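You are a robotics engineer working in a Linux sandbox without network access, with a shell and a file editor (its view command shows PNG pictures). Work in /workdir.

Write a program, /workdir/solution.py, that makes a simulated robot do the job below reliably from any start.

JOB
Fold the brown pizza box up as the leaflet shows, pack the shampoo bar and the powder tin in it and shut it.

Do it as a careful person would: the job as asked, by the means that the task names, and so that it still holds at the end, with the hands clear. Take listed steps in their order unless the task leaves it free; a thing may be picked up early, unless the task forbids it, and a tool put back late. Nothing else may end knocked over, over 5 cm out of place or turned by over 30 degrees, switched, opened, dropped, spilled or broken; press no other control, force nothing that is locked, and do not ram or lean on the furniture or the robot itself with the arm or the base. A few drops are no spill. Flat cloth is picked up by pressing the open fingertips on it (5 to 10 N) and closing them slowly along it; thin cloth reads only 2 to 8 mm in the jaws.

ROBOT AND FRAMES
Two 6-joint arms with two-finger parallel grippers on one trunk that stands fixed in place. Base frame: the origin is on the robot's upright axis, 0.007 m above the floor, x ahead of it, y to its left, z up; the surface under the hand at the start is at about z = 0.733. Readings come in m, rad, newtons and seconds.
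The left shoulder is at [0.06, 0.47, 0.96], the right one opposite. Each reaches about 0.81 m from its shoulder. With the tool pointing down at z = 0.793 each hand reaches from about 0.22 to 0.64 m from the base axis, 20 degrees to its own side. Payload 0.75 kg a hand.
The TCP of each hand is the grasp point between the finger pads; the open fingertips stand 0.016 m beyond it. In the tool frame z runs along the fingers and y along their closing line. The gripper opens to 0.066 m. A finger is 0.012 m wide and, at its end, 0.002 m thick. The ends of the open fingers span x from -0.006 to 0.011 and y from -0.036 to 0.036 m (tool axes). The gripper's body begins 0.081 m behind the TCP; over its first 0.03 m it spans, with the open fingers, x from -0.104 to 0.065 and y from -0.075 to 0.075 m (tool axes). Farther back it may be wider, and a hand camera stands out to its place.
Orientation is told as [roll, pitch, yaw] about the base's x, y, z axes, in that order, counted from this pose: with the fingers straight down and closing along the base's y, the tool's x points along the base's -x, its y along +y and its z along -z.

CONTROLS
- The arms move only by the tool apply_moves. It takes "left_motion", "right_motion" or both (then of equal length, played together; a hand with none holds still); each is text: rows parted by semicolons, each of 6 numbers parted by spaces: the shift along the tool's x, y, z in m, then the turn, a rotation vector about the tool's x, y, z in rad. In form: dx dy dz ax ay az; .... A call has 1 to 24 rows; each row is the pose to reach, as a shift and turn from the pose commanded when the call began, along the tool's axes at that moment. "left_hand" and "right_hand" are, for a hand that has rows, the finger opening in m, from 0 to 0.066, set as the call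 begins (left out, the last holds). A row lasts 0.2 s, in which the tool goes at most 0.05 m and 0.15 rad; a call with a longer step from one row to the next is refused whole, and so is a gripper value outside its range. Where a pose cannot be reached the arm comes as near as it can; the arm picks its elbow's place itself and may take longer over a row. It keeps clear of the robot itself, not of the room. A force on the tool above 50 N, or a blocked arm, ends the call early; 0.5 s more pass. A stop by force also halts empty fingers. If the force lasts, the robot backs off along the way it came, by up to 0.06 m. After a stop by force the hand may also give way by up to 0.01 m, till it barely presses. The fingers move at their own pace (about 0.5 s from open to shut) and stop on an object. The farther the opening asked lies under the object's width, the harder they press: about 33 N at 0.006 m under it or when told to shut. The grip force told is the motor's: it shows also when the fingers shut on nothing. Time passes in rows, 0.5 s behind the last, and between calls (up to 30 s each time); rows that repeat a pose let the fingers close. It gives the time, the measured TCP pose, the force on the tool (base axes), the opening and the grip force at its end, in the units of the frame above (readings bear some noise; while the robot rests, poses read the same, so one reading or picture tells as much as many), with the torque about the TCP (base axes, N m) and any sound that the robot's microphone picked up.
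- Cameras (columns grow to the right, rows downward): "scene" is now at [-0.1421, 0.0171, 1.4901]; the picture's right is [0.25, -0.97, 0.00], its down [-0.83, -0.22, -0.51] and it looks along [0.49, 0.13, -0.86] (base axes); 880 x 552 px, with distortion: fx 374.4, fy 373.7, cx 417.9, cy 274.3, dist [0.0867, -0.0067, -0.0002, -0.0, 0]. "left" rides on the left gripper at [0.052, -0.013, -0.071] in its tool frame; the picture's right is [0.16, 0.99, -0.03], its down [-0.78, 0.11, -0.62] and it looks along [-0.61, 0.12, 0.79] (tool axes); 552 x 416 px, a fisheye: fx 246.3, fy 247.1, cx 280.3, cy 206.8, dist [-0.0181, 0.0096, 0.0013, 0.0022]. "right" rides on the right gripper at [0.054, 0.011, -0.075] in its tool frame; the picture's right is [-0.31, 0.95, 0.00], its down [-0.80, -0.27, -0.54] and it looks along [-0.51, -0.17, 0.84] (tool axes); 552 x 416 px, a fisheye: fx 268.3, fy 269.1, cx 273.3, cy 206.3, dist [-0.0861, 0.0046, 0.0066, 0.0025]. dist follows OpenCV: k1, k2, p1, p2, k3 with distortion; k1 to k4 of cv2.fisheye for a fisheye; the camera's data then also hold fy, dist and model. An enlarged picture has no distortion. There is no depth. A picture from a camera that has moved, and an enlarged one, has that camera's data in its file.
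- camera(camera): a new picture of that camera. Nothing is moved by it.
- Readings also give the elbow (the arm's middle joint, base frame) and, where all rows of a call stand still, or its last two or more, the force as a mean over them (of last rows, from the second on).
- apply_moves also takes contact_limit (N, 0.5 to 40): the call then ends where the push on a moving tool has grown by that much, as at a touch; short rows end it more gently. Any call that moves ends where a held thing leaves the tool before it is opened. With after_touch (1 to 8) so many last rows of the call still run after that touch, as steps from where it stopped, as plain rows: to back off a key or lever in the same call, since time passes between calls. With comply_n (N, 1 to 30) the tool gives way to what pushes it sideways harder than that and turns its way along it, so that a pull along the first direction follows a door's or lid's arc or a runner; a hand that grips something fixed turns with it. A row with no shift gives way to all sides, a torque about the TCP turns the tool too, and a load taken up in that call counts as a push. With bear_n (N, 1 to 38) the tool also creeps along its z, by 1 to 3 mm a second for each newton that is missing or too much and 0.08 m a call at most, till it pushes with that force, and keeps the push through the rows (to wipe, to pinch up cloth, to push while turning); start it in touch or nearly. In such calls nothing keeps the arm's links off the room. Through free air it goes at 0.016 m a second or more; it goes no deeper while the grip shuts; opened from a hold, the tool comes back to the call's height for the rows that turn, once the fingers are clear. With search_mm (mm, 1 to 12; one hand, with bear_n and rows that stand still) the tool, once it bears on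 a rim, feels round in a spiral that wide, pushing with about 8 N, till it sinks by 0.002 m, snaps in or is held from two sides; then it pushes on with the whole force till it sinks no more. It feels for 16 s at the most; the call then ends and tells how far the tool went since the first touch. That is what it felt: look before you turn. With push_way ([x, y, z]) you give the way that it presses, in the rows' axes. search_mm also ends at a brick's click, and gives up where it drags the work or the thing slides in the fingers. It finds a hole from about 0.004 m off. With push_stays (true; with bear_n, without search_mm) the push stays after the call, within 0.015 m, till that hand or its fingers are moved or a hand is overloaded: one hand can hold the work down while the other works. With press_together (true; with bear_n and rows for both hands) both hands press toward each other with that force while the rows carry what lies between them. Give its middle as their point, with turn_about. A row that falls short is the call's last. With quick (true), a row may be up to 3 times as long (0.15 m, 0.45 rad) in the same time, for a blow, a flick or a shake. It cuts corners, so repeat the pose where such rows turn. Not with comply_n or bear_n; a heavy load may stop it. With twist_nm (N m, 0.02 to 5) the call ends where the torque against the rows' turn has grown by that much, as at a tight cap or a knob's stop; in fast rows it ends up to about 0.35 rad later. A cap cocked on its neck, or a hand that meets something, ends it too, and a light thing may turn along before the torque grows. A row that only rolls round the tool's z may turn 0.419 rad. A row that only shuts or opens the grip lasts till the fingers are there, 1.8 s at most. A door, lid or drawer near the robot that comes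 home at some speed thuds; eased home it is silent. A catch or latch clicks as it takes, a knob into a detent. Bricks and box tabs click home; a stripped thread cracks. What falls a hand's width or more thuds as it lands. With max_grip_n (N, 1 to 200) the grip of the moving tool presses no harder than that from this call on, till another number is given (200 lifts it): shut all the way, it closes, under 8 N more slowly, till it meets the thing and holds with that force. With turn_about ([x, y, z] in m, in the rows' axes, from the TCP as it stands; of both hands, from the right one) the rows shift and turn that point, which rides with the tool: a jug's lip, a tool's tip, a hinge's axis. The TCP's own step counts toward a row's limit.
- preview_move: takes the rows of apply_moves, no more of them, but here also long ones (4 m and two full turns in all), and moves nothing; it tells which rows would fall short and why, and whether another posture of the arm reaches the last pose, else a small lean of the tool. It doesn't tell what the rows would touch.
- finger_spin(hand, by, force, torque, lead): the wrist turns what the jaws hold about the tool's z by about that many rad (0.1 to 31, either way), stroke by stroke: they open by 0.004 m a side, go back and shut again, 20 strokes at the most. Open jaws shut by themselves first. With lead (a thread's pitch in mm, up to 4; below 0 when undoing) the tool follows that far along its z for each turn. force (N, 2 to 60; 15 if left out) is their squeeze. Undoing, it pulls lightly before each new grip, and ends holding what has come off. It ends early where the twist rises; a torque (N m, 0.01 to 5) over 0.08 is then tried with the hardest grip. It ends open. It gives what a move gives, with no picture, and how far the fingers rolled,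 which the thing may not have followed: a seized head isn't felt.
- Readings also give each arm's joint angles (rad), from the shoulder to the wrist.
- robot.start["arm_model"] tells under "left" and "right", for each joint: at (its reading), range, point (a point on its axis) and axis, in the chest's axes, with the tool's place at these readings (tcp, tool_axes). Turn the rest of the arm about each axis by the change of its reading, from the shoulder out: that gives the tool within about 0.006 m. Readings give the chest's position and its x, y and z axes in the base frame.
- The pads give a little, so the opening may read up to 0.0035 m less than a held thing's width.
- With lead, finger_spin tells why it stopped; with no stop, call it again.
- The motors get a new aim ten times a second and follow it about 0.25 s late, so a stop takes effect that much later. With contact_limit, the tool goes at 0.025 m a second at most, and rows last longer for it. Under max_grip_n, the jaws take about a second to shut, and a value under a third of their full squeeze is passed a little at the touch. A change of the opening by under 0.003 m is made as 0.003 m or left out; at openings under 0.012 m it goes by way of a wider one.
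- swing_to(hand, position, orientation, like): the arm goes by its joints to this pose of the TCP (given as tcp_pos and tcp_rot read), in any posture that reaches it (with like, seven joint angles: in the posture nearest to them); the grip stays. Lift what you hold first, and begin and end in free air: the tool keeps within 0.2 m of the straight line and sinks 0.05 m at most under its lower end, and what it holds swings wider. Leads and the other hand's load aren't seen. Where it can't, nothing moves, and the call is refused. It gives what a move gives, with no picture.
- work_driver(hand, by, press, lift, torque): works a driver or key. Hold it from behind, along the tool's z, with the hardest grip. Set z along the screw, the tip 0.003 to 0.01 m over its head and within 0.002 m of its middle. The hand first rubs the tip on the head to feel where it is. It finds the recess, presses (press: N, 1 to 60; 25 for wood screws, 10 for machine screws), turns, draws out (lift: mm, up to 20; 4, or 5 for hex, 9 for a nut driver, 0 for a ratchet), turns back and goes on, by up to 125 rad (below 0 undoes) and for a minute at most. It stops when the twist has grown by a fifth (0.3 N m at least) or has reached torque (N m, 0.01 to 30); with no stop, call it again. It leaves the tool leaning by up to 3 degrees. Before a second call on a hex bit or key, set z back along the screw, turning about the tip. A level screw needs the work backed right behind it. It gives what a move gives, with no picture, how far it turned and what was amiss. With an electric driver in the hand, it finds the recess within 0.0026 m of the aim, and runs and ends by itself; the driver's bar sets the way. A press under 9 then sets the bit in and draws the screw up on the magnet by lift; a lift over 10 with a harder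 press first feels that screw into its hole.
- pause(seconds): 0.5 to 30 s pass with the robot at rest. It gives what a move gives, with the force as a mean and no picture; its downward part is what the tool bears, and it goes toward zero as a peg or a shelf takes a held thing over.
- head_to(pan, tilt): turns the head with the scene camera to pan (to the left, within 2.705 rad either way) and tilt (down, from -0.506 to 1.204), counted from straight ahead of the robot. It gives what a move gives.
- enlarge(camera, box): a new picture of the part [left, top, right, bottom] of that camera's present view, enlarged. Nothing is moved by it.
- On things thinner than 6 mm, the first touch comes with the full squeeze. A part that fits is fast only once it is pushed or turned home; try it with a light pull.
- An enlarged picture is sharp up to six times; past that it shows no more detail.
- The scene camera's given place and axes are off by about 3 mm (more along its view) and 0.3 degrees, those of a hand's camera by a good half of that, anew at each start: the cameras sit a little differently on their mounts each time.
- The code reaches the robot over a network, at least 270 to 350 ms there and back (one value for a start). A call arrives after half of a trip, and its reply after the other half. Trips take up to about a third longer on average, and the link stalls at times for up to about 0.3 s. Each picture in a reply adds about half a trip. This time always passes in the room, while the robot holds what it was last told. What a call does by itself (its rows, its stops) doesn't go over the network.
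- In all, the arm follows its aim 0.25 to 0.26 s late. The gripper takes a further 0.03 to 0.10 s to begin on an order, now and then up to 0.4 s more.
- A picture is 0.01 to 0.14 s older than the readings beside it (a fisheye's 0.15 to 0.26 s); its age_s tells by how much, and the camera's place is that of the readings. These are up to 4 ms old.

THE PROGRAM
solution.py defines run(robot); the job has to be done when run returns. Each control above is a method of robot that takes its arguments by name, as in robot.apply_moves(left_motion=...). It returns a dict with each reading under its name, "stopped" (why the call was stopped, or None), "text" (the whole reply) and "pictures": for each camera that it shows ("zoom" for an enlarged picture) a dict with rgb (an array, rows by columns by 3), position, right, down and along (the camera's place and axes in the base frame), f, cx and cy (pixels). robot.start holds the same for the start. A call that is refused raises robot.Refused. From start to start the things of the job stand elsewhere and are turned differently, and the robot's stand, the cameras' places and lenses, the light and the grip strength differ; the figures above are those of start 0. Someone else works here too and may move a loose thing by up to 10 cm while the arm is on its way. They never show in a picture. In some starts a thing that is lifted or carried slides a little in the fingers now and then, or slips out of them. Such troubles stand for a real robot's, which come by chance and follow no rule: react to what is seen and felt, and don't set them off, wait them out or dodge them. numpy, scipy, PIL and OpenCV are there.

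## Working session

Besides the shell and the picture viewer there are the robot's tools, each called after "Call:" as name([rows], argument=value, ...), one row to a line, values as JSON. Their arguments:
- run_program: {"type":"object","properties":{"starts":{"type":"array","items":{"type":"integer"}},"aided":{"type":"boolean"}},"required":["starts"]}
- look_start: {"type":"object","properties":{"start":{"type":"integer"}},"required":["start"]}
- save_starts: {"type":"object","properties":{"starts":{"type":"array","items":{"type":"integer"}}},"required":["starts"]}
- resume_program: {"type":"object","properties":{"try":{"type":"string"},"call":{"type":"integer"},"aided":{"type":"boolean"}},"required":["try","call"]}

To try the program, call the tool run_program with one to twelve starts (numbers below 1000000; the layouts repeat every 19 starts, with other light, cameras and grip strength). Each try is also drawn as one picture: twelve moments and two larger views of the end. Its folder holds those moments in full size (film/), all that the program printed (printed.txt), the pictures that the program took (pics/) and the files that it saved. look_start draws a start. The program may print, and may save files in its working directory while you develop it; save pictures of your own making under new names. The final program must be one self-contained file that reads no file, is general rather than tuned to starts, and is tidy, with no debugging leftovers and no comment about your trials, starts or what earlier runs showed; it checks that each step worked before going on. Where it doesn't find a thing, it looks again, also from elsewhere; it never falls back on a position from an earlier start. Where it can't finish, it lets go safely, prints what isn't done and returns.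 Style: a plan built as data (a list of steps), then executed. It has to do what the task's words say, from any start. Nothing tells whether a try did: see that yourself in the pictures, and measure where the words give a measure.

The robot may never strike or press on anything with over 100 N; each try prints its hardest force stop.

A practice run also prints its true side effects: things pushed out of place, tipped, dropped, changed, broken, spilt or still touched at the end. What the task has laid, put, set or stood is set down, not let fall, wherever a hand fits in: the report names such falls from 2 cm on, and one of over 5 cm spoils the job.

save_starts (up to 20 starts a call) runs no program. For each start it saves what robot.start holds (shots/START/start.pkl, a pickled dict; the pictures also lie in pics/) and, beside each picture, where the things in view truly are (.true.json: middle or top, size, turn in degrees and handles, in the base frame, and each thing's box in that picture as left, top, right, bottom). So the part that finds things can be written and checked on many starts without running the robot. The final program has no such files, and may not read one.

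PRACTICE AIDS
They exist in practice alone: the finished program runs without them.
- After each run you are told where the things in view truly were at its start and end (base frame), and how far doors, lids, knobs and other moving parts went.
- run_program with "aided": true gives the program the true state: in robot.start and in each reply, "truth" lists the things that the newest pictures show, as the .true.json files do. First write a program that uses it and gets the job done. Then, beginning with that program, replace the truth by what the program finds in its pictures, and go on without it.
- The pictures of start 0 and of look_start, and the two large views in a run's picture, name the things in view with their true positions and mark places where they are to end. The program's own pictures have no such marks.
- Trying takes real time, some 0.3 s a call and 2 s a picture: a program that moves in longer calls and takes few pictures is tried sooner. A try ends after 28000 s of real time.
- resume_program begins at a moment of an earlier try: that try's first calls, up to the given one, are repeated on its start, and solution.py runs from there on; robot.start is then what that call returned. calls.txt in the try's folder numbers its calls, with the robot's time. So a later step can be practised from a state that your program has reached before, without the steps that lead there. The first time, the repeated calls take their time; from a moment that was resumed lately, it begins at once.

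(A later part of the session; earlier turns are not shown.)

```bash
cd /workdir && cat src/60_fold.py
```

```text
# ------------------------------------------------------------------------------ room to work in
# A stand is where on the bench the box is best worked on: its x, y and heading, how much of a
# departure from each matters alike, and how far the work reaches along the box's own x and y.

Stand = namedtuple('Stand', 'best tolerance reach')
FLAT_STAND = Stand((390, -160, 0), (30, 70, 20), (140, 185))
SIDE_STAND = Stand((394, -185, 3), (10, 45, 9), (138, 195))
EAR_STAND = Stand((362, -185, 3), (12, 30, 6), (122, 197))
ROLLING_STAND = Stand((372, -175, 3), (10, 25, 7), (135, 110))
WING_STAND = Stand((378, -45, 4), (7, 45, 3), (124, 104))
PACKING_STAND = Stand((368, -45, 3), (10, 38, 6), (160, 104))
NOTCH, NOTCH_MOUTH, BLANK_MIDDLE = np.array([(97, -134, 0), (116, -144, 0), (0, -60, 0)])


def clutter(job):
    """Points (x, y) on the outlines of all else that is on the bench, and of the bench itself."""
    middle, reach = np.array([440, -180, job.level(0)]), np.array([201, 480])
    view = job.close_up_around(middle, reach)
    return outlines(job.box, view, middle, reach, 0, 3)[:, :2]


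def misfit(job, stand, place):
    """How far a pose is from a stand, and how deep it takes box and hands into the clutter."""
    far, front = stand.reach
    room = half_planes(np.array([(-105, front), (far - 35, front), (far, front - 60),
                                 (far, -340), (80, -340), (-105, -70)]))
    depths = (room[2] - (job.clutter - place[:2, 3]) @ place[:2, :2] @ room[:2]).min(axis=1)
    steps = (np.r_[place[:2, 3], heading(place[:, 0])] - stand.best) / stand.tolerance
    return (depths.max(initial=0) / 5) ** 2 + steps @ steps


def stand_place(job, stand):
    """The pose nearest to a stand at which the box and the hands keep clear of the clutter."""
    steps = np.mgrid[-1.5:2.1:0.5, -5:1.1:0.25, -2.5:2.6:0.5].reshape(3, -1).T
    return min((pose((x, y, job.level(0)), turn(angle * Z))
                for x, y, angle in stand.best + stand.tolerance * steps),
               key=lambda place: misfit(job, stand, place))


def pin(job, arm, point, axes, force, opening=WIDE_OPEN):
    """Holds the box down by setting both fingertips on one of its points."""
    place = job.box.at(point, axes)
    if arm.push.any() and np.linalg.norm(difference(arm.aim, place)[:3]) < 6:
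        arm.move(rows=3)
        return
    unpin(job, arm)
    arm.hop(shifted(place, 25 * Z), job.level(OVER_WALLS), opening)
    place = job.look().at(point, axes)
    arm.move(shifted(place, 25 * Z), shifted(place, 8 * Z), place, stride=8)
    arm.move(push=-force * Z, rows=4)
    if point[2] == CARD:
        arm.gauge()
        arm.move()


def unpin(job, arm):
    if arm.push.any():
        arm.move(push=NO_PUSH, rows=3)
        arm.move(shifted(arm.aim, 6 * Z), job.lifted(arm.aim), stride=15, rows=2)


def clear_view(job):
    for arm in job.arms:
        unpin(job, arm)
        if arm.aim[2, 3] < job.level(230):
            arm.travel(job.lifted(arm.aim, 230))
        arm.park()


def choose_goal(job, stand):
    clear_view(job)
    job.look()
    job.clutter = clutter(job)
    job.stand, job.goal = stand, stand_place(job, stand)


def strain(job, place):
    """Above zero if a blank's far side is too far off or too crowded to be pried up."""
    from_hand = np.abs((job.clutter - place[:2, 3]) @ place[:2, :2] - (105, -35))
    crowding = np.sort(np.r_[np.full(10, -np.inf), ((50, 95) - from_hand).min(axis=1)])[-10]
    return max(job.right.stretch(place @ pose((100, 0, 60), upright(0, 0, 90))) - 565, crowding)


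def towed(place, shift, steps=6):
    """Where a blank ends that is drawn along by its notch: it swings round as it trails."""
    for _ in range(steps):
        notch, middle = carry(place, [NOTCH, BLANK_MIDDLE])
        swing = np.cross(notch - middle, shift / steps) / (np.sum((notch - middle) ** 2) + 135 ** 2)
        place = shifted(swung(notch, np.degrees(swing)) @ place, shift / steps)
    return place


def tow_blank(job):
    """Hooks the fingers between the far wing and ear and draws the far side within reach."""
    arm = job.right

    def cost(shift):
        place = towed(job.box.place, shift)
        overreach = arm.stretch(pose(carry(place, NOTCH), leaning(azimuth, 8))) - 570
        return misfit(job, FLAT_STAND, place) + max(0, strain(job, place) / 4 + 5, overreach) ** 2

    for slack in (0, 4, 8, 12):
        choose_goal(job, FLAT_STAND)
        if strain(job, job.box.place) < slack:
            return
        azimuth = heading(arm.shoulder - carry(job.box.place, NOTCH))
        axes = arm.roomiest([leaning(azimuth, lean) for lean in (8, 16, 24, 32)],
                            carry(job.box.place, [NOTCH_MOUTH]))
        arm.hop(pose(carry(job.box.place, NOTCH_MOUTH + 25 * Z), axes), job.level(OVER_WALLS), 0)
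        mouth, notch = (pose(point, axes) for point in carry(job.look().place, [NOTCH_MOUTH, NOTCH]))
        shift = min((job.box.way(turn(angle * Z) @ X) * length
                     for angle in range(150, 271, 10) for length in range(20, 161, 14)), key=cost)
        arm.move(shifted(mouth, 25 * Z), shifted(mouth, 6 * Z), mouth, stride=8)
        arm.move(notch, push=2 * unit(notch[:3, 3] - mouth[:3, 3]) - 2.5 * Z, rows=5)
        arm.move(push=2.5 * (unit(shift) - Z), rows=2)
        arm.move(pose(notch[:3, 3] + shift, leaning(azimuth, 8)), stride=8)
        job.box = job.box.moved(towed(job.box.place, shift))
        unpin(job, arm)


def take_wall(job, grasp, flare=(0, 0, 0)):
    """The right hand grips a wall from above, whose top may lean out by twice the flare."""
    arm, wide = job.right, shifted(grasp, flare)
    arm.hop(job.lifted(job.box.place @ wide, 68), job.box.outline()[:, 2].max() + 30, 50)
    place = job.look().place
    arm.move(job.lifted(place @ wide, 68), place @ wide, stride=15)
    arm.grip_card(place @ grasp, rows=5)


def leave_wall(job):
    job.right.move(grip=44, push=NO_PUSH, rows=3)
    job.right.move(job.lifted(job.right.aim))


def at_goal(job, slack=1):
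    miss = difference(job.goal, job.look().place)
    return np.linalg.norm(miss[:2]) < 9 * slack and abs(miss[5]) < 3.5 * slack


def take_side(job, side, tilt=0, spin=90):
    """The right hand grips a raised side; returns its pose in the box's axes."""
    grasp = pose((SIDES[side] * HALF_WIDTH, -35 - tilt, 13), upright(0, tilt, spin))
    take_wall(job, grasp, 7 * SIDES[side] * X)
    return grasp


def bring_to_goal(job, grasp):
    job.right.move(job.goal @ grasp, stride=10, swivel=2)
    job.box = job.box.moved(job.goal)


def slide_box(job, stand):
    """Slides the box to a stand by a raised side, unless it stands well enough already."""
    if job.stand == stand and at_goal(job, slack=1.7):
        return
    choose_goal(job, stand)
    for _ in range(4):
        if at_goal(job) or misfit(job, stand, job.box.place) < 1.3:
            return
        distant = job.box.place[0, 3] > 425 and job.box.angles['near side'] > 60
        bring_to_goal(job, take_side(job, 'near' if distant else 'far'))
        leave_wall(job)
    raise Trouble('the box does not stay where it is put')


# ------------------------------------------------------------------------------ sides and ears
# A pry suits a side that rests below some angle. It tells where along the crease the jaws bite,
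# how far beyond it the inner fingertip is set down and comes to rest, and the forces at work.

Pry = namedtuple('Pry', 'below along landing out touch force bite narrowest')
PRIES = (Pry(14, -92, -4, 3, 8, 22, 20, 34), Pry(30, 0, -7, -6, 12, 12, 10, 30),
         Pry(180, 0, -7, -6, 10, 10, 16, 0))


def astride(box, panel, out, height, lean, opening):
    """The pose of jaws across the crease of a side, from the place of their inner fingertip.

    That tip is `out` beyond the crease and the hand leans outward by `lean`. Where it would come
    into line with the forearm, it also leans along the crease.
    """
    point, axis = CREASES[panel]
    outward, tilt = np.cross(Z, axis), turn(-lean * axis)
    bearing = heading(HALF_WIDTH * X - carry(inverse(box.place), SHOULDERS['right']))
    skew = np.clip(0.66 * (27 - bearing), 0, 22) * (panel == 'far side')
    inner = outward * (point @ outward + out) + (height + 5.5 * sin(skew)) * Z
    return box.at(inner + tilt @ outward * opening / 2, tilt @ upright(0, skew, 90))


def as_felt(box, arm):
    """The box, shifted by as much as the hand that pins it has come to rest beside its aim."""
    return box.moved(shifted(box.place, arm.miss * (1, 1, 0)))


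def pry(job, panel, lean):
    """Bends a lying side a little further up; tells whether the jaws have shut on its faces.

    One fingertip pins the card at the crease while the other bites the free edge and rocks
    upward. A flat side needs a hard bite, so the first tip then sits in the slit beside an ear.
    """
    arm, angle = job.right, job.box.angles[panel]
    _, along, landing, out, touch, force, bite, narrowest = next(
        stage for stage in PRIES if angle < stage.below)
    box, span = job.box.moved(job.box.at(along * Y)), WALL * cos(min(angle, 70)) - out - 1
    wide = span + 8 + out - landing
    arm.move(*(astride(box, panel, landing, height + WALL * sin(angle), lean, wide)
               for height in (24, 12)), grip=wide, stride=15, rows=2)
    arm.move(astride(box, panel, landing, 12, lean, wide), stride=15)
    arm.move(astride(box, panel, landing, CARD, lean, wide), stride=3)
    arm.move(push=-touch * Z, rows=3)
    arm.gauge()
    if narrowest:
        arm.move(astride(box, panel, out, CARD, lean, span), grip=narrowest, squeeze=4 + bite / 5,
                 rows=7)
        box, span = as_felt(box, arm), arm.opening
        arm.move(astride(box, panel, out, CARD, lean, span), push=-force * Z, rows=2)
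    arm.move(astride(box, panel, out, CARD, lean, span if narrowest else span / 2),
             grip=narrowest, squeeze=bite, rows=3 if narrowest else 6)
    if arm.opening > 12:
        span, leans = arm.opening, np.linspace(lean, -42, 24)
        arm.move(*(astride(box, panel, out, CARD, lean, span) for lean in leans))
        lean = leans[-1] + 9
        arm.move(astride(box, panel, out, CARD, lean, arm.opening), push=-8 * Z, rows=3)
    if 0.6 < arm.opening < 12:
        return True
    span = arm.opening + 4
    arm.move(astride(box, panel, out, CARD, lean, span), grip=span, push=NO_PUSH, rows=2)
    arm.move(shifted(arm.aim, 8 * Z), rows=2)
    arm.move(astride(box, panel, -6, 55, 0, wide), grip=wide, rows=6)
    return False


def raise_side(job, side):
    """Pries a side off the table until it can be gripped, and bends it past upright."""
    arm, panel = job.right, f'{side} side'
    arm.hop(astride(job.look(), panel, -6, 60, 0, 60), job.level(OVER_WALLS), WIDE_OPEN)
    for lean in 3 * (2, 2.5, 1.5):
        flat = job.look({panel: (0, 110)}).angles[panel] < 4
        if pry(job, panel, lean if flat else 0):
            break
    else:
        raise Trouble('it does not come off the table')
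    arm.move(astride(job.box, panel, -4, 4, 0, CARD), push=-5 * Z, rows=3)
    job.expect({panel: 90})
    box = job.look({panel: (0, 120)})
    arm.grip_card(astride(box, panel, -1.5, 4, 0, CARD), rows=4)
    arm.move(astride(box, panel, -3, 4, -41, CARD), swivel=3)
    arm.move(astride(box, panel, -1.5, 5, 5, CARD), push=NO_PUSH, swivel=4.5)
    arm.move(astride(box, panel, -15, 8, 0, 44), grip=44, rows=3)
    arm.move(job.lifted(arm.aim))
    job.expect({panel: 68})


def crease_side(job, side):
    """Bends a side so far over the base that it springs back to upright."""
    arm, panel, inside = job.right, f'{side} side', 38

    def bend(angle, force):
        lean = np.interp(angle, (76, 88, 109), (3, 16, 47))
        out, up, _ = turn((angle - lean) * Z) @ (WALL, -1.5, 0) + turn(-lean * Z) @ (inside, -1.5, 0)
        opening = max(out - 0.087 * up,
                      (inside * sin(angle) + 1.5 * cos(angle) + 1.5) / sin(angle - lean))
        arm.move(astride(box, panel, -inside, CARD, -lean, opening), grip=opening - 2.5,
                 push=-force * Z, rows=3)

    arm.hop(astride(job.box, panel, -33, 70, 0, WIDE_OPEN), job.level(OVER_WALLS), WIDE_OPEN)
    box = job.look()
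    arm.move(*(astride(box, panel, -33, height, 0, WIDE_OPEN) for height in (70, 14)), stride=15)
    arm.move(*(astride(box, panel, -inside, height, -3, WIDE_OPEN) for height in (9, CARD)), rows=3)
    arm.move(push=-16 * Z, rows=3)
    box = as_felt(box, arm)
    for angle in np.linspace(78, 141, 7):
        bend(angle, 20)
    for angle in (133, 122, 108, 93, 78):
        bend(angle, 12)
    arm.move(astride(box, panel, -inside, 8, 0, 60), grip=60, push=NO_PUSH, rows=2)
    arm.move(astride(box, panel, -28, OVER_WALLS, 0, 60))
    job.expect({panel: 80})


def hold_blank(job, across):
    """The left hand holds the blank down by its front edge, to one side of the middle."""
    point = np.array([28 if across > 0 else -40, 166, CARD])
    azimuths = heading(job.box.way(Y)) + np.array([0, -8, 8, -16, 16])
    axes = job.left.roomiest([leaning(azimuth, 38) for azimuth in azimuths],
                             carry(job.box.place, [point - 30 * Z, point + 25 * Z]))
    pin(job, job.left, point, job.box.place[:3, :3].T @ axes, 16, 56)


def fold_ear(job, side, end, tilt):
    """Grips an ear from above and turns it so far in that it springs back to a right angle.

    The hand is tilted along the ear by as much as keeps it clear of the other hand.
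    """
    arm, panel, across, along = job.right, f'{side} {end} ear', SIDES[side], ENDS[end]

    def grasp(angle, height=28):
        outward = np.array([-across * sin(angle), along * cos(angle), 0])
        return job.box.at((across * HALF_WIDTH, along * EAR_CREASE, height) + 42 * outward,
                          turn(heading(-across * outward) * Z) @ upright(tilt, 0, 0))

    start = job.box.angles[panel]
    arm.travel(with_axes(job.box.at((0, -30, OVER_WALLS)), arm.aim))
    hold_blank(job, -across)
    arm.travel(with_axes(arm.aim, grasp(start)))
    arm.hop(grasp(start, 64), job.level(64), 44)
    job.look()
    top = job.overbend(panel, 155)
    arm.move(grasp(start, 64), grasp(start), stride=15)
    arm.grip_card(squeeze=12, rows=6)
    arm.move(*map(grasp, np.linspace(start, top, 24)), swivel=7.5)
    arm.move(*map(grasp, np.linspace(top, 92, 11)), swivel=7.5)
    arm.move(grip=30, rows=3)
    arm.move(grasp(100, 64))
    job.expect({panel: 85})


# ------------------------------------------------------------------------ front and back walls

TABS = 2
CLEAR_OF_FRONT = (-22, -90)


def on_inner_wall(wall, roll, reach):
    """A point on the outside of the inner wall, near its near end and `reach` from its crease."""
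    frame = Box(np.eye(4)).folded({'front wall': wall, 'roll': roll}).frames()['inner wall']
    return carry(frame, (-50, ROLL_CREASE + reach, -CARD / 2))


def raise_front(job):
    """The right hand tips the blank by its near side; the left gets under the front wall.

    As the wall comes up, the box is slid toward the left hand into the room that this frees.
    """
    left, right, opening = job.left, job.right, 34
    goal = stand_place(job, ROLLING_STAND)
    axes = left.roomiest([leaning(azimuth, 42, 90) for azimuth in (90, 82, 75, 100, 110)],
                         np.linspace(carry(job.box.place, (-50, 180, 10)),
                                     carry(goal, (-50, 50, 80)), 8))

    def scoop(point, place=None):
        place = job.box.place if place is None else place
        return pose(carry(place, point) - axes[:, 1] * opening / 2, axes)

    unpin(job, left)
    take_side(job, 'near', *CLEAR_OF_FRONT)
    left.hop(scoop((-50, 200, 40)), job.level(OVER_WALLS), opening)
    start = job.look().place
    held = right.aim
    right.move(shifted(held, 14 * Z), rows=3)
    left.move(scoop((-50, 194, 40)), scoop((-50, 192, 8)))
    left.move(scoop((-50, 188, 1.5)), rows=3)
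    left.move(scoop((-50, 164, 1.5)), stride=5)
    job.link.play(Stroke(left, [scoop(on_inner_wall(15, 8, 32))]), Stroke(right, [held], -4 * Z),
                  stride=6)
    left.move(*(scoop(on_inner_wall(*stage)) for stage in ((28, 10, 30), (45, 10, 26))), stride=8)
    places = [start @ nudge(difference(start, goal) * share) for share in (0.4, 0.75, 1, 1)]
    job.link.play(Stroke(left, [scoop(on_inner_wall(wall, 10, 26), place)
                                for wall, place in zip((58, 70, 82, 90), places)]),
                  Stroke(right, [place @ inverse(start) @ held for place in places]),
                  stride=7, swivel=1.7)
    job.box = job.box.moved(goal).folded({'front wall': 45})
    left.move(scoop((-50, 105, 95)), scoop((-50, 135, 120)), stride=12)
    leave_wall(job)


def turn_over(job):
    """The left hand turns the inner wall over the ears and holds it down there.

    The right hand holds each side upright in turn, so that its ear slips in under the fold.
    """
    left, wall, roll = job.left, job.box.angles['front wall'], job.box.angles['roll']

    def finger(wall, roll, reach=33, short=0):
        overhang = (46 - reach) * max(0, cos(wall + 2 * roll))
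        return job.box.at(on_inner_wall(wall, roll, reach) + (-5, overhang + short, 0),
                          leaning(np.interp(wall, (55, 90), (92, 130)), 35))

    def press(depth):
        left.move(finger(90, 45, 28), push=-3 * Z, stride=5)
        left.move(shifted(left.aim, -depth * Z), push=-4 * Z, rows=4)

    start, end = (wall, roll, 33 - roll / 2), (90, max(roll, 12), 33 - roll / 2)
    left.hop(job.lifted(finger(*start, 25), 115), job.level(130), 0)
    left.move(finger(*start, 25), stride=15)
    left.move(*(finger(*stage, 3) for stage in np.linspace(start, end, 10)), stride=10)
    left.move(finger(90, max(roll, 28), 34), push=job.box.way((0, -2, -1)), stride=5)
    press(4)
    job.bends['roll'] = 45
    job.expect({'front wall': 90, 'roll': 40, 'far front ear': 104, 'near front ear': 90,
                'near side': 84, 'far side': 82})
    leave_wall(job)
    take_side(job, 'far', *CLEAR_OF_FRONT)
    job.right.move(push=-4 * Z, rows=2)
    left.move(finger(90, 38, 28), push=NO_PUSH, rows=4)
    press(10)


def catch_fold(job):
    """The left hand takes the turned-over wall astride and holds it upright."""
    left, wall, roll = job.left, job.box.angles['front wall'], job.box.angles['roll']

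    def saddle(wall, offset):
        return job.box.at(on_inner_wall(wall, roll, 0) + offset, leaning(102, 42, 90))

    left.hop(saddle(wall, (-5, 30, 45)), job.level(130), 44)
    left.move(*(saddle(angle, (-5, -5, -2)) for angle in np.linspace(wall, 88, 6)), stride=10)
    left.move(saddle(92, (-5, -9, -12)), grip=34, push=-8 * Z, rows=5)


def roll_front(job):
    """Gets the left hand to hold the front wall upright with its inner wall over the ears."""
    job.stand, job.goal = ROLLING_STAND, stand_place(job, ROLLING_STAND)
    bring_to_goal(job, take_side(job, 'near', *CLEAR_OF_FRONT))
    job.right.move(push=-4 * Z, rows=2)
    job.expect({'near side': 90, 'roll': KEPT_BEND * job.bends.get('roll', 3)})
    rolled = job.look({'front wall': (15, 92)}).angles['roll'] > 42
    (catch_fold if rolled else turn_over)(job)
    job.expect({'front wall': 88, 'roll': 54, 'far front ear': 90, 'near front ear': 90,
                'near side': 88, 'far side': 88})
    leave_wall(job)


def lock_front(job):
    """The right hand squeezes the rolled wall together; the left presses its tabs home.

    The jaws shut on a slant, which lifts the tabs over the floor instead of wedging them on it.
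    """
    left, right = job.left, job.right

    def clamp(y, height, lean=0):
        return job.box.at((45, y, height), upright(14, lean, 0))

    def on_top(y, height):
        return job.box.at((-52, y, height), leaning(138, 40))

    right.hop(clamp(10, OVER_WALLS, -10), job.level(OVER_WALLS), 54)
    job.look()
    right.move(clamp(71, 80, 12))
    right.move(clamp(71, 42, 12), stride=7)
    right.move(clamp(62, 33, 8), grip=33, rows=4)
    right.move(clamp(63, 26), rows=3)
    left.move(shifted(left.aim, 30 * Z), on_top(58, 72), push=NO_PUSH, stride=10)
    left.move(on_top(58, 47), stride=6)
    for slant, first, meanwhile, last in ((6, 18, 10, 26), (8, 25, 20, 31), (10, 30, 4, 34)):
        left.move(push=-first * Z, rows=3)
        right.move(clamp(66, 11, -slant), grip=27, push=-2 * Z, rows=4)
        right.move(clamp(69, 11, -slant), grip=20, rows=3)
        left.move(push=-meanwhile * Z, rows=2)
        right.move(clamp(73, 13, 2), grip=0, push=NO_PUSH, rows=8)
        job.bends['roll'] = 90
        if 5 < right.opening < 12:
            right.move(clamp(73, 12), grip=0, squeeze=8, push=-7 * Z, rows=3)
            left.move(push=-last * Z, rows=8)
        if job.link.clicks >= TABS:
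            break
    leave_wall(job)
    left.move(push=-28 * Z, rows=12)
    unpin(job, left)
    clear_view(job)


def front_locked(job):
    """A check that both tabs have clicked and that the front wall stays upright by itself."""
    shut, sprung = ({'front wall': angle, 'roll': angle} for angle in (90, KEPT_BEND * 90))
    if job.link.clicks < TABS:
        return False
    job.expect(shut)
    holds = job.look({'front wall': (15, 92), 'roll': (50, 90)}).angles['front wall'] > 78
    job.expect(shut if holds else sprung)
    job.link.clicks *= holds
    return holds


def raise_back_wall(job):
    """Holding the front wall, tips the box up onto its back wall and down again."""
    arm, grasp = job.right, pose((0, 73, 18), upright(0, 0, 0))
    take_wall(job, grasp)
    bring_to_goal(job, grasp)
    tipped = [job.box.place @ swung((0, -HALF_LENGTH, CARD / 2), angle * X) @ grasp
              for angle in np.linspace(0, 93, 24)]
    arm.move(*tipped, push=-4 * Z)
    arm.move(*tipped[::-1], push=NO_PUSH)
    job.expect({'back wall': 33, 'lid': 3})
    leave_wall(job)
    clear_view(job)


# -------------------------------------------------------------------------------------- the lid

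def brace(job):
    """The left hand holds the box down by the top of its front wall."""
    if not job.left.push.any():
        pin(job, job.left, (0, 66, 51), upright(0, 50, -90), 18)


def behind_lid(job, target, opening):
    """Brings the right hand round the raised lid to a pose behind it."""
    arm, box = job.right, job.box
    if carry(inverse(box.place), arm.aim[:3, 3])[1] > -140 or arm.aim[2, 3] > job.level(250):
        arm.travel(job.lifted(arm.aim, 250), box.at((-40, -320, 250), upright(0, -40, 0)))
    edge = carry(inverse(box.place) @ box.frames()['lid'], (0, FLAP_CREASE - 45, 0))[1] - 35
    ends = [shifted(place, box.way(Y) * min(0, edge - carry(inverse(box.place), place[:3, 3])[1]))
            for place in (arm.aim, target)]
    arm.travel(*ends, target, grip=opening)
    arm.settle()


def fold_lid_panel(job, panel, point, slant, lifts):
    """Grips a wing or the flap by its faces and bends it over, with the lid at the given lifts."""
    arm, back = job.right, np.array([sin(slant), -cos(slant), 0])

    def grasp(lift, angle, short=0):
        frame = job.box.folded({'back wall': lift, panel: angle}).frames()[panel]
        return frame @ pose(np.r_[point, 0] + short * back, pointing(-back, Z))

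    def sweep(start, end, count):
        arm.move(*(grasp(*stage) for stage in np.linspace(start, end, count)), swivel=7.5)

    brace(job)
    rest, start = job.box.angles['back wall'], job.box.angles[panel]
    low = max(rest, 38)
    behind_lid(job, with_axes(grasp(rest, start, 55), grasp(low, start)), 50)
    rest = job.look().angles['back wall']
    arm.move(*(with_axes(grasp(rest, start, short), grasp(low, start)) for short in (55, 0)),
             stride=15)
    arm.grip_card(grasp(low, start), squeeze=15, rows=7)
    sweep((low, start), (lifts[0] or low, start), 10)
    sweep((lifts[0] or low, start), (lifts[1], 119), 22)
    sweep((lifts[1], 119), (rest + 3, 61), 14)
    arm.move(grip=34, rows=3)
    arm.move(grasp(rest + 3, 61, 60 if panel == 'flap' else 110))
    job.expect({panel: 59})


def crease_wing(job, side):
    """Takes a half-raised wing from edge to edge and bends it until it stays at a right angle."""
    arm, panel, outward = job.right, f'{side} wing', SIDES[side] * X

    def grasp(lift, angle, short=0):
        frame = job.box.folded({'back wall': lift, panel: angle}).frames()[panel]
        return frame @ pose(96 * outward + (0, -215 - short, 0.5 + SIDES[side]),
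                            pointing((0, cos(19), sin(19)), outward))

    def sweep(start, end, count):
        arm.move(*(grasp(*stage) for stage in np.linspace(start, end, count)))

    brace(job)
    rest, start = job.box.angles['back wall'], job.box.angles[panel]
    behind_lid(job, with_axes(grasp(rest, start, 105), grasp(max(rest, 42), start)), WIDE_OPEN)
    rest = job.look().angles['back wall']
    top = job.overbend(panel, 167)
    arm.move(*(with_axes(grasp(rest, start, short), arm.aim) for short in (105, 0)), stride=15)
    arm.move(grasp(rest + 8, start), grip=50, rows=3)
    arm.move(grip=30, squeeze=12, rows=6)
    if not 34 < arm.opening < 47:
        raise Trouble('the wing is not between the fingers')
    sweep((rest + 8, start), (70, start), 6)
    sweep((70, start), (70, top), 24)
    sweep((70, top), (rest + 8, 95), 20)
    arm.move(grip=WIDE_OPEN, rows=3)
    arm.move(grasp(rest + 4, 95, 110))
    job.expect({panel: 90})


def lid_frames(box, swing, flap=0):
    """The panels' frames with the lid swung by an angle from lying flat: 180 is shut."""
    wall = min(swing, 90)
    return box.folded({'back wall': wall, 'lid': swing - wall, 'flap': flap}).frames()


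def crease_lid(job):
    """Pushes the lid over from behind, after which it stands about upright."""
    arm = job.right

    def push(swing, short=0):
        off = CARD / 2 + np.interp(swing, (60, 100, 180), (5, 3, 1)) + short
        point = carry(lid_frames(job.box, swing)['lid'], (0, LID_CREASE - 95, -off))
        return pose(point, job.box.way(upright(0, -np.interp(swing, (50, 180), (80, 10)), 90)))

    brace(job)
    start = job.box.angles['back wall'] + job.box.angles['lid']
    behind_lid(job, push(start, 14), 60)
    job.look()
    arm.move(*map(push, np.linspace(start - 2, 152, 24)))
    arm.move(*map(push, np.linspace(152, 70, 17)))
    job.expect({'back wall': 48, 'lid': 28})


def at_front(job, y, height):
    return job.box.at((0, y, height), upright(0, 55, -90))


def flap_inside(box):
    return box.angles['back wall'] + box.angles['lid'] > 162 and box.angles['flap'] > 76


def tuck_flap(job):
    """The right hand brings back wall and lid over while the left tucks the flap in."""
    left, right = job.left, job.right

    def straddle(swing, short=0):
        behind = job.box.at((0, -80, 35))[:3, 3]
        line = carry(lid_frames(job.box, swing)['lid'],
                     np.linspace((0, LID_CREASE - 20, -2.5), (0, LID_CREASE - 70, -2.5), 200))
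        on_lid = line[np.abs(np.linalg.norm(line - behind, axis=1) - 60).argmin()]
        axes = pointing(np.cross(on_lid - behind, job.box.way(X)), on_lid - behind)
        return pose((behind + on_lid) / 2 - short * job.box.way(Y), axes)

    def on_flap(swing, flap):
        point = carry(lid_frames(job.box, swing, flap)['flap'], (0, FLAP_CREASE - 20, -3.5))
        return with_axes(pose(point), at_front(job, 0, 0))

    if flap_inside(job.box):
        return
    brace(job)
    right.travel(straddle(125, 80), grip=60)
    right.settle()
    job.look()
    right.move(straddle(125, 50), *map(straddle, np.linspace(125, 155, 8)), stride=8)
    left.move(push=NO_PUSH, rows=3)
    left.move(at_front(job, 80, 58))
    for bend in (118, 126, 134):
        left.move(at_front(job, 120, 65), at_front(job, 120, 125))
        job.expect({'back wall': 88, 'lid': 60})
        angles = job.look({'lid': (30, 75), 'flap': (-20, 80)}).angles
        if angles['back wall'] + angles['lid'] < 138:
            raise Trouble('the lid is caught on a wall')
        bends, swings = np.linspace(angles['flap'] - 35, bend, 12), np.linspace(155, 169, 10)
        left.move(shifted(on_flap(155, bends[0]), 10 * Z))
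        left.move(*(on_flap(155, flap) for flap in bends), push=job.box.way((0, -2.5, -1)))
        job.link.play(Stroke(left, [on_flap(swing, bend) for swing in swings]),
                      Stroke(right, list(map(straddle, swings)), job.box.way((0, 3, -2))))
        left.move(at_front(job, 90, 68), push=NO_PUSH, stride=6)
        right.move(push=-2 * Z)
        left.move(at_front(job, 125, 85))
        job.expect({'back wall': 87, 'lid': 82, 'flap': 92})
        if flap_inside(job.look({'flap': (0, 92)})):
            return
        right.move(*map(straddle, swings[::-1]), push=NO_PUSH)
    raise Trouble('the flap does not go in')


def press_lid(job):
    """Presses the lid home and gives its creases time to take the new shape."""
    left, right = job.left, job.right
    left.hop(at_front(job, 50, 92), job.level(100), WIDE_OPEN)
    left.move(at_front(job, 52, 54), stride=6)
    left.move(push=-8 * Z, rows=4)
    if right.push.any():
        right.move(right.aim @ pose(-60 * Z), push=NO_PUSH)
    job.link.call('pause', seconds=10)
    clear_view(job)
    job.expect({crease: 90 for crease in job.box.angles if crease})


def stays_shut(job):
    job.link.call('pause', seconds=10)
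    box = job.look({'lid': (20, 100), 'back wall': (40, 90), 'flap': (-25, 90)})
    return box.angles['back wall'] + box.angles['lid'] > 176 and box.angles['flap'] > 45
```

```bash
cd /workdir && cat src/20_robot.py
```

```text
# --------------------------------------------------------------------------------------- robot

SHOULDERS = {'left': np.array([60, 470, 960.]), 'right': np.array([60, -470, 960.])}
UPPER_ARM, FOREARM, ELBOW_SKEW = 305.85, 300.0, 0.196
TCP_TO_TIP = pose((3, 0, 16))
WRIST_TO_TIP = np.array([3, 0, 215.7])
JOINT_LOW = np.array([-3.05, -1.81, 0.035, -3.05, -1.83, -3.05])
JOINT_HIGH = np.array([3.05, 1.22, 3.1, 3.05, 2.19, 3.05])
JOINT_LAG = np.array([5.4, 12.5, 6.5, 2, 1.3, 6]) / 1000
JOINT_SAG = np.array([0, 9, -4, 0, 6, 0]) / 1000
JOINT_STIFFNESS = np.array([43, 265, 227, 78, 37, 10.4]) * 1000
WIDE_OPEN, FULL_SQUEEZE = 66, 200
ROWS_PER_CALL, ROW_STRIDE, ROW_SWIVEL = 24, 46, 8.2
HAND_BODY = (((-36, -78, -128), (30, 78, -97)), ((35, -26, -104), (63, 26, -76)),
             ((-107, -22, -166), (-43, 22, -121)), ((-36, -40, -216), (30, 40, -128)))
FINGER_LEVELS = (0, 5, 10, 16, 22, 29, 36, 44, 53, 97)
NO_PUSH = np.zeros(3)

Stroke = namedtuple('Stroke', 'arm path push', defaults=[None])


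def hand_blocks(opening):
    """Low and high corners of blocks that fill a hand's shape, in the fingertips' axes."""
    blocks = list(HAND_BODY)
    for start, end in zip(FINGER_LEVELS, FINGER_LEVELS[1:]):
        half, thick = (np.interp(end, (0, 53, 97), sizes) for sizes in ((5.5, 24, 28), (3, 24, 27)))
        for inner in (opening / 2, -opening / 2 - thick):
            blocks.append(((-half, inner, -end), (half, inner + thick, -start)))
    return np.array(blocks, float).swapaxes(0, 1)


class Arm:
    """One arm. Its poses are those of the point between the fingertips."""

    def __init__(self, link, name):
        self.link, self.name = link, name
        self.sense = 1 if name == 'right' else -1
        self.shoulder = SHOULDERS[name]
        self.rest = pose((300, -500 * self.sense, 1020), upright(0, 0, 0))
        self.offsets, self.mount, self.drop = np.zeros(6), np.eye(4), 0
        self.lead, self.push = np.zeros(6), NO_PUSH
        self.command = self.aim = self.first_reading = self.reading
        self.wanted = self.joints_for(self.aim)

    def told(self, key):
        return np.array(self.link.reply[f'{self.name}_{key}'], float)

    @property
    def reading(self):
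        axes = Rotation.from_euler('xyz', self.told('tcp_rot')).as_matrix() @ upright(0, 0, 0)
        return pose(self.told('tcp_pos') * 1000, axes) @ TCP_TO_TIP

    @property
    def tip(self):
        """Where the fingertips truly are."""
        return shifted(self.pose_at(self.joints_for(self.reading) + self.offsets), -self.drop * Z)

    @property
    def miss(self):
        return self.tip[:3, 3] - self.aim[:3, 3]

    @property
    def opening(self):
        return float(self.told('gripper_width')) * 1000

    def chain(self, joints):
        """Each joint's axis and a point on it, and the pose of the fingertips."""
        angles = np.degrees(joints + (0, ELBOW_SKEW, -ELBOW_SKEW, 0, 0, 0))
        ways = (self.sense * Z, Y, Y, self.sense * Z, Y, self.sense * Z)
        axes, point, lines = np.eye(3), self.shoulder, []
        for angle, way, length in zip(angles, ways, (0, UPPER_ARM, FOREARM, 0, 0, 0)):
            lines.append((axes @ way, point))
            axes = axes @ turn(angle * way)
            point = point + length * axes[:, 2]
        return np.array(lines), pose(point + axes @ WRIST_TO_TIP, axes)

    def pose_at(self, joints):
        return self.chain(joints)[1]

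    def screens(self):
        """Poses and corners of blocks that cover the hand and the arm's two links."""
        lines = self.chain(self.joints_for(self.tip))[0]
        links = [(pose(start, pointing(end - start, lines[1, 0])),
                  np.array([[(-half, -half, -half)], [(half, half, FOREARM + half)]]))
                 for start, end, half in zip(lines[1:3, 1], lines[2:4, 1], (62, 40))]
        return [(self.tip, hand_blocks(self.opening) + [[[-3]], [[3]]]), *links]

    def stretch(self, place):
        """How far a pose takes the wrist from the shoulder."""
        return np.linalg.norm(carry(place, -WRIST_TO_TIP) - self.shoulder)

    def drawn_in(self, place):
        """A pose, brought toward the shoulder on its own level if it lies beyond reach."""
        wrist = carry(place, -WRIST_TO_TIP) - self.shoulder
        excess = np.hypot(*wrist[:2]) - np.sqrt((UPPER_ARM + FOREARM - 4) ** 2 - wrist[2] ** 2)
        return shifted(place, -max(excess, 0) * unit(wrist * (1, 1, 0)))

    def eased(self, place):
        """A pose, leant a little toward the shoulder if that is needed to reach it."""
        axis = unit(np.cross(self.shoulder - place[:3, 3], place[:3, 2]))
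        for lean in np.arange(0, 9, 0.5):
            leant = swung(place[:3, 3], lean * axis) @ place
            if self.stretch(leant) < UPPER_ARM + FOREARM - 3:
                return leant
        raise Trouble(f'the work is out of reach of the {self.name} hand')

    def joints_for(self, place):
        wrist = carry(place, -WRIST_TO_TIP) - self.shoulder
        straightness = (wrist @ wrist - UPPER_ARM ** 2 - FOREARM ** 2) / (2 * UPPER_ARM * FOREARM)
        bend = np.arccos(np.clip(straightness, -1, 1))
        waist = np.arctan2(wrist[1], wrist[0])
        upper = (np.arctan2(np.hypot(*wrist[:2]), wrist[2])
                 - np.arctan2(FOREARM * np.sin(bend), UPPER_ARM + FOREARM * np.cos(bend)))
        hand = (turn(np.degrees(waist) * Z) @ turn(np.degrees(upper + bend) * Y)).T @ place[:3, :3]
        return np.array([self.sense * waist, upper - ELBOW_SKEW, bend + ELBOW_SKEW,
                         self.sense * np.arctan2(hand[1, 2], hand[0, 2]),
                         np.arccos(np.clip(hand[2, 2], -1, 1)),
                         self.sense * np.arctan2(hand[2, 1], -hand[2, 0])])

    def leeway(self, place):
        """Least angle (rad) by which a pose stays off the joints' ends and a straight arm."""
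        joints = self.joints_for(place)
        return min(*(joints - JOINT_LOW), *(JOINT_HIGH - joints),
                   joints[2] - ELBOW_SKEW - 0.1, joints[4] - 0.05)

    def roomiest(self, choices, points):
        """Of some axes, the first that leave the joints room at all the points, else the best."""
        return max(choices, key=lambda axes: min(0.25, *(self.leeway(pose(point, axes))
                                                         for point in points)))

    def orders_for(self, path, push):
        """What to command so that the soft joints follow a path and end pushing as asked."""
        push = self.push if push is None else np.asarray(push, float)
        orders = []
        for place, force in zip(path, np.linspace(self.push, push, len(path) + 1)[1:]):
            joints = self.joints_for(shifted(place, self.drop * Z))
            lines = self.chain(joints)[0]
            joints += np.cross(lines[:, 0], place[:3, 3] - lines[:, 1]) @ force / JOINT_STIFFNESS
            self.lead = np.clip(self.lead + 4 * (joints - self.wanted), -JOINT_LAG, JOINT_LAG)
            self.wanted = joints
            orders.append(self.pose_at(joints - self.offsets - JOINT_SAG + self.lead))
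        self.aim, self.push = path[-1], push
        return orders

    def motion_for(self, orders):
        """The argument of apply_moves that takes this arm through some commanded poses."""
        start, *ends = (place @ inverse(TCP_TO_TIP) for place in (self.command, *orders))
        rows = [difference(start, end) * np.repeat([0.001, np.radians(1)], 3) for end in ends]
        return {f'{self.name}_motion': '; '.join(' '.join(map('{:.6f}'.format, row)) for row in rows)}

    def renew_push(self):
        """Gives its last command again: a stop of either arm takes the push from both."""
        order, self.command = self.command, self.reading
        orders, = subdivided([[self.command, order]], ROW_STRIDE, ROW_SWIVEL, 2)
        self.link.call('apply_moves', **self.motion_for(orders))
        self.command = order

    def move(self, *path, push=None, grip=None, squeeze=FULL_SQUEEZE, **pace):
        """Goes through the poses in straight lines; with none it stays and works the grip."""
        jaws = None if grip is None else {f'{self.name}_hand': min(grip, WIDE_OPEN) / 1000,
                                          'max_grip_n': squeeze}
        self.link.play(Stroke(self, path or [self.aim], push), jaws=jaws, **pace)

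    def grip_card(self, *path, **manner):
        """Shuts the jaws on the faces of a panel."""
        self.move(*path, grip=0, **manner)
        if not 0.6 < self.opening < 16:
            raise Trouble('the card is not between the fingers')

    def travel(self, *path, grip=None):
        """Goes through free air, rolling the hand the way round that its wrist allows."""
        route, path = [], list(map(self.drawn_in, path))
        for start, end in zip((self.aim, *path), path):
            rolls = self.joints_for(start)[5], self.joints_for(end)[5]
            tilt = unit(np.cross(start[:3, 2], end[:3, 2])) * np.degrees(
                np.arccos(np.clip(start[:3, 2] @ end[:3, 2], -1, 1)))
            way = end[:3, 3] - start[:3, 3]
            count = 1 + int(max(np.linalg.norm(way) / 35, np.linalg.norm(tilt) / 5,
                                abs(rolls[1] - rolls[0]) / 0.11))
            for share in np.arange(1, count) / count:
                joints = self.joints_for(pose(start[:3, 3] + share * way,
                                              turn(share * tilt) @ start[:3, :3]))
                joints[5] = np.interp(share, (0, 1), rolls)
                joints[1:3] += np.array([-0.5, 1]) * max(0, 0.35 - joints[2])
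                route.append(self.pose_at(joints))
            route.append(end)
        self.move(*route, push=NO_PUSH, grip=grip, stride=42, swivel=7.8)

    def settle(self):
        """Comes at the aim with every joint from a known side, to tell what is truly commanded."""
        aim = self.aim
        aside = self.pose_at(self.joints_for(aim) - 2.5 * JOINT_LAG * (1, 1, -1, 1, 1, 1))
        self.move(aside, aside, aim, aim, aim)
        self.command = self.pose_at(self.joints_for(self.reading) - JOINT_SAG + self.lead)

    def give_way(self, unloaded):
        """Takes up the pose in which a broken-off move has left the arm."""
        self.aim, self.push = self.tip, NO_PUSH
        if unloaded:
            self.command = self.reading

    def gauge(self):
        """Learns its error in height from a touch on something that lies exactly at the aim."""
        self.drop = np.clip(self.drop + self.miss[2], -4, 4)

    def hop(self, target, level, grip=None):
        """Rises to a height, crosses over and comes down to a pose in free air."""
        above = [shifted(place, (level - place[2, 3]) * Z)
                 for place in (self.aim, target) if place[2, 3] < level - 1]
        self.travel(*above, target, grip=grip)
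        self.settle()

    def park(self):
        if not np.allclose(self.aim, self.rest):
            self.travel(self.rest)

    def unwind(self):
        """Parks the arm, by way of its joints if its wrist has come to bend the other way."""
        joints = np.delete(self.told('joint angles'), 2)
        if np.abs(joints - self.joints_for(self.reading)).max() > 1:
            self.link.call('swing_to', hand=self.name, position=(self.rest[:3, 3] / 1000).tolist(),
                           orientation=[0, 0, 0],
                           like=np.insert(self.joints_for(self.rest), 2, 0).tolist())
            self.give_way(unloaded=True)
        self.park()


class Link:
    """The robot's controls: both arms, moved alone or together, and the cameras."""

    def __init__(self, robot):
        self.robot, self.reply = robot, robot.start
        self.left, self.right = Arm(self, 'left'), Arm(self, 'right')
        self.clicks = 0

    def call(self, control, **arguments):
        try:
            reply = getattr(self.robot, control)(**arguments)
        except self.robot.Refused as refusal:
            raise Trouble(f'{control} was refused: {refusal}') from refusal
        self.reply = {**self.reply, **reply}
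        self.clicks += str(reply.get('heard')).count('click')
        return reply

    def play(self, *strokes, jaws=None, stride=30, swivel=5.7, rows=1):
        """Plays the strokes together, with at least so many rows from one pose to the next."""
        arms = [stroke.arm for stroke in strokes]
        paths = subdivided([[stroke.arm.aim, *stroke.path] for stroke in strokes],
                           stride, swivel, rows)
        paths = [list(map(arm.eased, path)) for arm, path in zip(arms, paths)]
        orders = [stroke.arm.orders_for(path, stroke.push) for stroke, path in zip(strokes, paths)]
        while orders[0]:
            orders = subdivided([[arm.command, *rest] for arm, rest in zip(arms, orders)],
                                ROW_STRIDE, ROW_SWIVEL)
            done = self.send(arms, [rest[:ROWS_PER_CALL] for rest in orders], jaws or {})
            orders, jaws = [rest[done:] for rest in orders], None
        for arm in arms:
            if np.linalg.norm(arm.miss) > 25:
                arm.give_way(unloaded=True)
                raise Trouble(f'the {arm.name} hand did not get where it was sent')

    def send(self, arms, orders, jaws):
        """One call of apply_moves. Returns how many of its rows are done with."""
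        motions = ChainMap(*(arm.motion_for(rows) for arm, rows in zip(arms, orders)))
        reply = self.call('apply_moves', **motions, **jaws)
        stop = reply['stopped'] or ''
        ending = stop or ''.join(re.findall(r'\w+ hand out of reach.*', reply['text']))
        row = re.search(r'row (\d+)', ending)
        done = int(row[1]) if row else len(orders[0])
        for arm, rows in zip(arms, orders):
            arm.command = arm.reading if stop or ending and not arm.push.any() else rows[done - 1]
        if 'left the tool' in stop:
            for arm in {self.left, self.right} - set(arms):
                arm.renew_push()
            return max(done - 1, 1)
        if not ending or re.search(r'short by 0\.00\d* m and 0\.0(?:[0-3]\d*)? rad', ending):
            return done
        for arm in (self.left, self.right) if stop else arms:
            arm.give_way(unloaded=bool(stop))
        raise Trouble(ending)
```

```bash
cd /workdir && cat dev/wi.py; python dev/wi.py 067 068 077 | cut -c1-200
```

```text
# python dev/wi.py NNN... : wing creasing: x miss and opening at the grip, then angles
import sys,re,glob
for side in 'near','far':
  print(side)
  for d in sorted(sum((glob.glob(f'/workdir/runs/{n}*') for n in sys.argv[1:]),[])):
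    o=''; on=0; a=0
    for l in open(d+'/log.txt'):
        if l[0]=='S': on=f'crease the {side} wing' in l; n=0
        m=re.search(side[0]+r'wi=(\d+)',l); a=m[1] if m else a
        if on and l[0]=='m' and 'crease_wing' in l and ' r [' in l:
            e=re.search(r'e\[(\S+)',l)[1]; w=re.search(r' w(\S+)',l)[1]
            if 'sweep' in l:
                if 'sweep' not in last[0]: o+=f' | e{last[1]} w{last[2]}:'
                o+=f' {a}(e{e} w{w})'
            last=l,e,w
        m=re.match(r'L.*wi (\S+) like',l)
        if on and m and o: o+=' ='+m[1]
    if o: print(d.split('/')[-1].replace('_start',':'),o[:165])
near
067:0  | e0.2 w43.6: 58(e-0.4 w42.8) 161(e2.4 w39.4) 93(e1.6 w40.3) =86/85
067:10  | e2.5 w43.2: 59(e1.5 w43.2) 165(e3.8 w39.3) 96(e2.3 w40.5) =88/87
067:16  | e1.9 w45.9: 56(e1.2 w44.5) 161(e2.5 w39.4) 92(e2.7 w40.5) =86/85
067:17  | e2.8 w42.5: 59(e3.7 w42.5) 160(e2.7 w39.3) 91(e0.8 w40.4) =85/84
067:18  | e-0.7 w43.3: 55(e-1.7 w42.5) 164(e1.8 w39.4) 96(e-1.7 w40.6) =87/86
067:28  | e1.2 w44.1: 58(e1.1 w44.2) 164(e2.8 w39.5) 95(e1.8 w40.5) =87/86
067:3  | e1 w44.2: 55(e-1.1 w42.8) 157(e2.2 w39.2) 88(e-0.7 w40.2) =84/83
067:5  | e3.1 w44.5: 55(e-0.3 w43.0) 159(e2 w39.4) 90(e0.7 w40.3) =84/84
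067:6  | e1.9 w42.9: 60(e0.5 w42.6) 164(e3.3 w39.5) 94(e0.7 w40.3) =87/87
068:12  | e2.5 w46.7: 60(e2.5 w46.7) 106(e0 w40.7) 84(e16.3 w27.4) 76(e-0.4 w0.0) =58/76 =77/76 | e-1.6 w41.8: 76(e0 w41.8) 168(e0.9 w39.9) 89(e13.9 w11.0) 89(e-0.4 w0.0) =
068:14  | e-1 w44.2: 58(e-0.6 w44.0) 169(e1.2 w39.4) 96(e-1 w40.4) =91/90
068:2  | e1.3 w44.9: 48(e-3.2 w42.0) 155(e0.5 w38.6) 82(e-0.5 w39.4) =82/81 | e-0.2 w41.7: 82(e0.8 w41.7) 163(e-0.3 w38.8) 83(e-0.5 w39.8) =84/84 | e1.9 w41.5: 83(e2.4 w41
068:3  | e0.4 w44.4: 59(e-0.2 w43.4) 165(e2.6 w39.4) 92(e0.5 w40.4) =87/87
068:4  | e2.7 w45.3: 54(e1 w43.2) 164(e3.5 w39.3) 90(e0.6 w40.4) =87/86
077:1  | e2.2 w41.2: 56(e0.5 w41.4) 164(e2.8 w39.3) 90(e1.9 w40.3) =87/86
077:11  | e1.7 w38.4: 49(e-1.4 w29.4) 56(e-2 w29.4) 69(e-1.1 w29.6) 59(e-0.4 w29.4) =58/59 | e1.6 w38.4: 49(e-0.2 w29.6) 57(e-1.3 w29.6) 57(e-0.6 w29.6) 57(e-1.2 w29.6) =58
077:12  | e2.8 w45.6: 60(e3.6 w45.6) 118(e1.1 w40.3) 84(e16 w29.6) 81(e1.6 w29.6) =79/79 | e0.6 w41.0: 83(e1.2 w41.0) 120(e1 w40.3) 90(e16.7 w30.4) 90(e-0.4 w30.4) =90/89
077:16  | e2.9 w45.6: 56(e2.3 w43.9) 165(e2.3 w39.4) 91(e3.5 w40.5) =88/87
077:2  | e0 w42.0: 54(e-3.1 w38.6) 64(e-20 w29.9) 73(e-3.9 w30.3) 57(e0 w29.9) =58/57 | e0.3 w44.0: 52(e-1.3 w43.2) 162(e0.4 w39.3) 89(e-0.7 w40.3) =87/86
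077:3  | e-0.3 w36.2: 42(e1.5 w28.6) 42(e-0.5 w28.4) 54(e-1.1 w28.4) 54(e0.5 w28.4) =53/54 =54/54 | e0.2 w44.8: 50(e-0.5 w43.2) 166(e2.7 w39.4) 93(e1 w40.4) =88/88
077:4  | e3.1 w43.3: 51(e-0.8 w38.7) 63(e-9.5 w30.1) 59(e-1.2 w30.1) 59(e-1.8 w30.1) =58/59 | e2.3 w42.0: 54(e1.2 w38.5) 61(e-9.1 w30.0) 61(e-1.7 w30.0) 54(e-0.9 w30.0) =5
077:6  | e0.4 w42.6: 59(e-0.1 w42.4) 167(e2.3 w39.5) 94(e0.6 w40.3) =89/89
077:7  | e2.2 w43.7: 60(e3.7 w43.7) 169(e1.5 w39.3) 96(e2 w40.5) =92/91
077:9  | e4.3 w43.3: 59(e2.7 w42.9) 167(e3.8 w39.1) 93(e2.7 w40.3) =90/90
far
067:0  | e0.3 w43.9: 58(e2.3 w43.0) 161(e0.6 w39.4) 94(e3 w40.3) =84/86
067:10  | e0.6 w43.8: 60(e1 w43.8) 166(e0.9 w39.3) 98(e0.6 w40.5) =86/88
067:16  | e-0.3 w44.5: 58(e0.3 w44.2) 164(e0.1 w39.4) 96(e0.9 w40.5) =85/86
067:17  | e1.6 w43.1: 60(e1.8 w43.0) 166(e-0.2 w39.3) 99(e2 w40.4) =85/88
067:18  | e0.4 w43.7: 60(e1.3 w43.7) 165(e1.9 w39.4) 98(e1.5 w40.6) =85/87
067:28  | e0.2 w43.6: 59(e1.5 w43.3) 166(e-1.1 w39.4) 97(e1 w40.4) =86/88
067:3  | e0 w43.6: 59(e1.6 w43.2) 165(e-0.3 w39.4) 97(e1.1 w40.4) =87/89
067:5  | e-0.2 w44.5: 59(e0.2 w44.1) 165(e-1.2 w39.4) 97(e0.7 w40.3) =84/87
067:6  | e1 w43.4: 60(e1.7 w43.4) 164(e0.4 w39.5) 96(e2.1 w40.6) =87/88
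068:12  | e2.1 w42.9: 60(e2.4 w42.9) 172(e1 w39.1) 99(e2.4 w40.3) =89/91 =89/90
068:14  | e1 w43.9: 60(e1.4 w43.9) 172(e1.3 w39.1) 100(e1.4 w40.4) =91/93
068:2  | e0.1 w44.0: 56(e2.6 w42.7) 167(e-0.2 w39.3) 93(e1.9 w40.5) =87/90
068:3  | e0.3 w43.6: 61(e0.1 w43.6) 170(e-0.4 w39.2) 97(e0.6 w40.4) =88/90
068:4  | e-0.2 w44.1: 60(e1.6 w43.5) 170(e-0.5 w39.3) 96(e0.8 w40.4) =89/92
077:1  | e-0.8 w44.6: 59(e-0.7 w44.5) 170(e-1.4 w39.3) 98(e0.5 w40.5) =88/91
077:12  | e2.4 w42.6: 60(e2.9 w42.6) 171(e-0.3 w39.1) 98(e2.2 w40.3) =89/91
077:16  | e2.1 w42.8: 56(e4.2 w41.5) 167(e0.9 w39.4) 94(e5.1 w40.5) =86/89
077:2  | e1.5 w43.0: 57(e3.6 w41.8) 167(e-0.6 w39.3) 94(e3.2 w40.5) =86/89
077:3  | e0.5 w43.6: 59(e0.8 w43.6) 169(e-0.6 w39.2) 96(e1.3 w40.4) =89/91
077:6  | e0.2 w44.2: 60(e0.5 w43.9) 170(e-0.4 w39.3) 97(e0.7 w40.3) =89/90
077:7  | e0.5 w44.0: 60(e1.2 w44.0) 172(e0.6 w39.0) 99(e1.1 w40.5) =89/91
077:9  | e3.3 w41.4: 56(e6.3 w38.4) 66(e20.4 w31.5) 73(e1.3 w31.5) 73(e1 w31.2) =18/59 =58/59 | e4.4 w38.4: 57(e6.5 w29.6) 57(e-0.6 w29.6) 57(e0.8 w29.6) 57(e0.9 w29.6) =2
```

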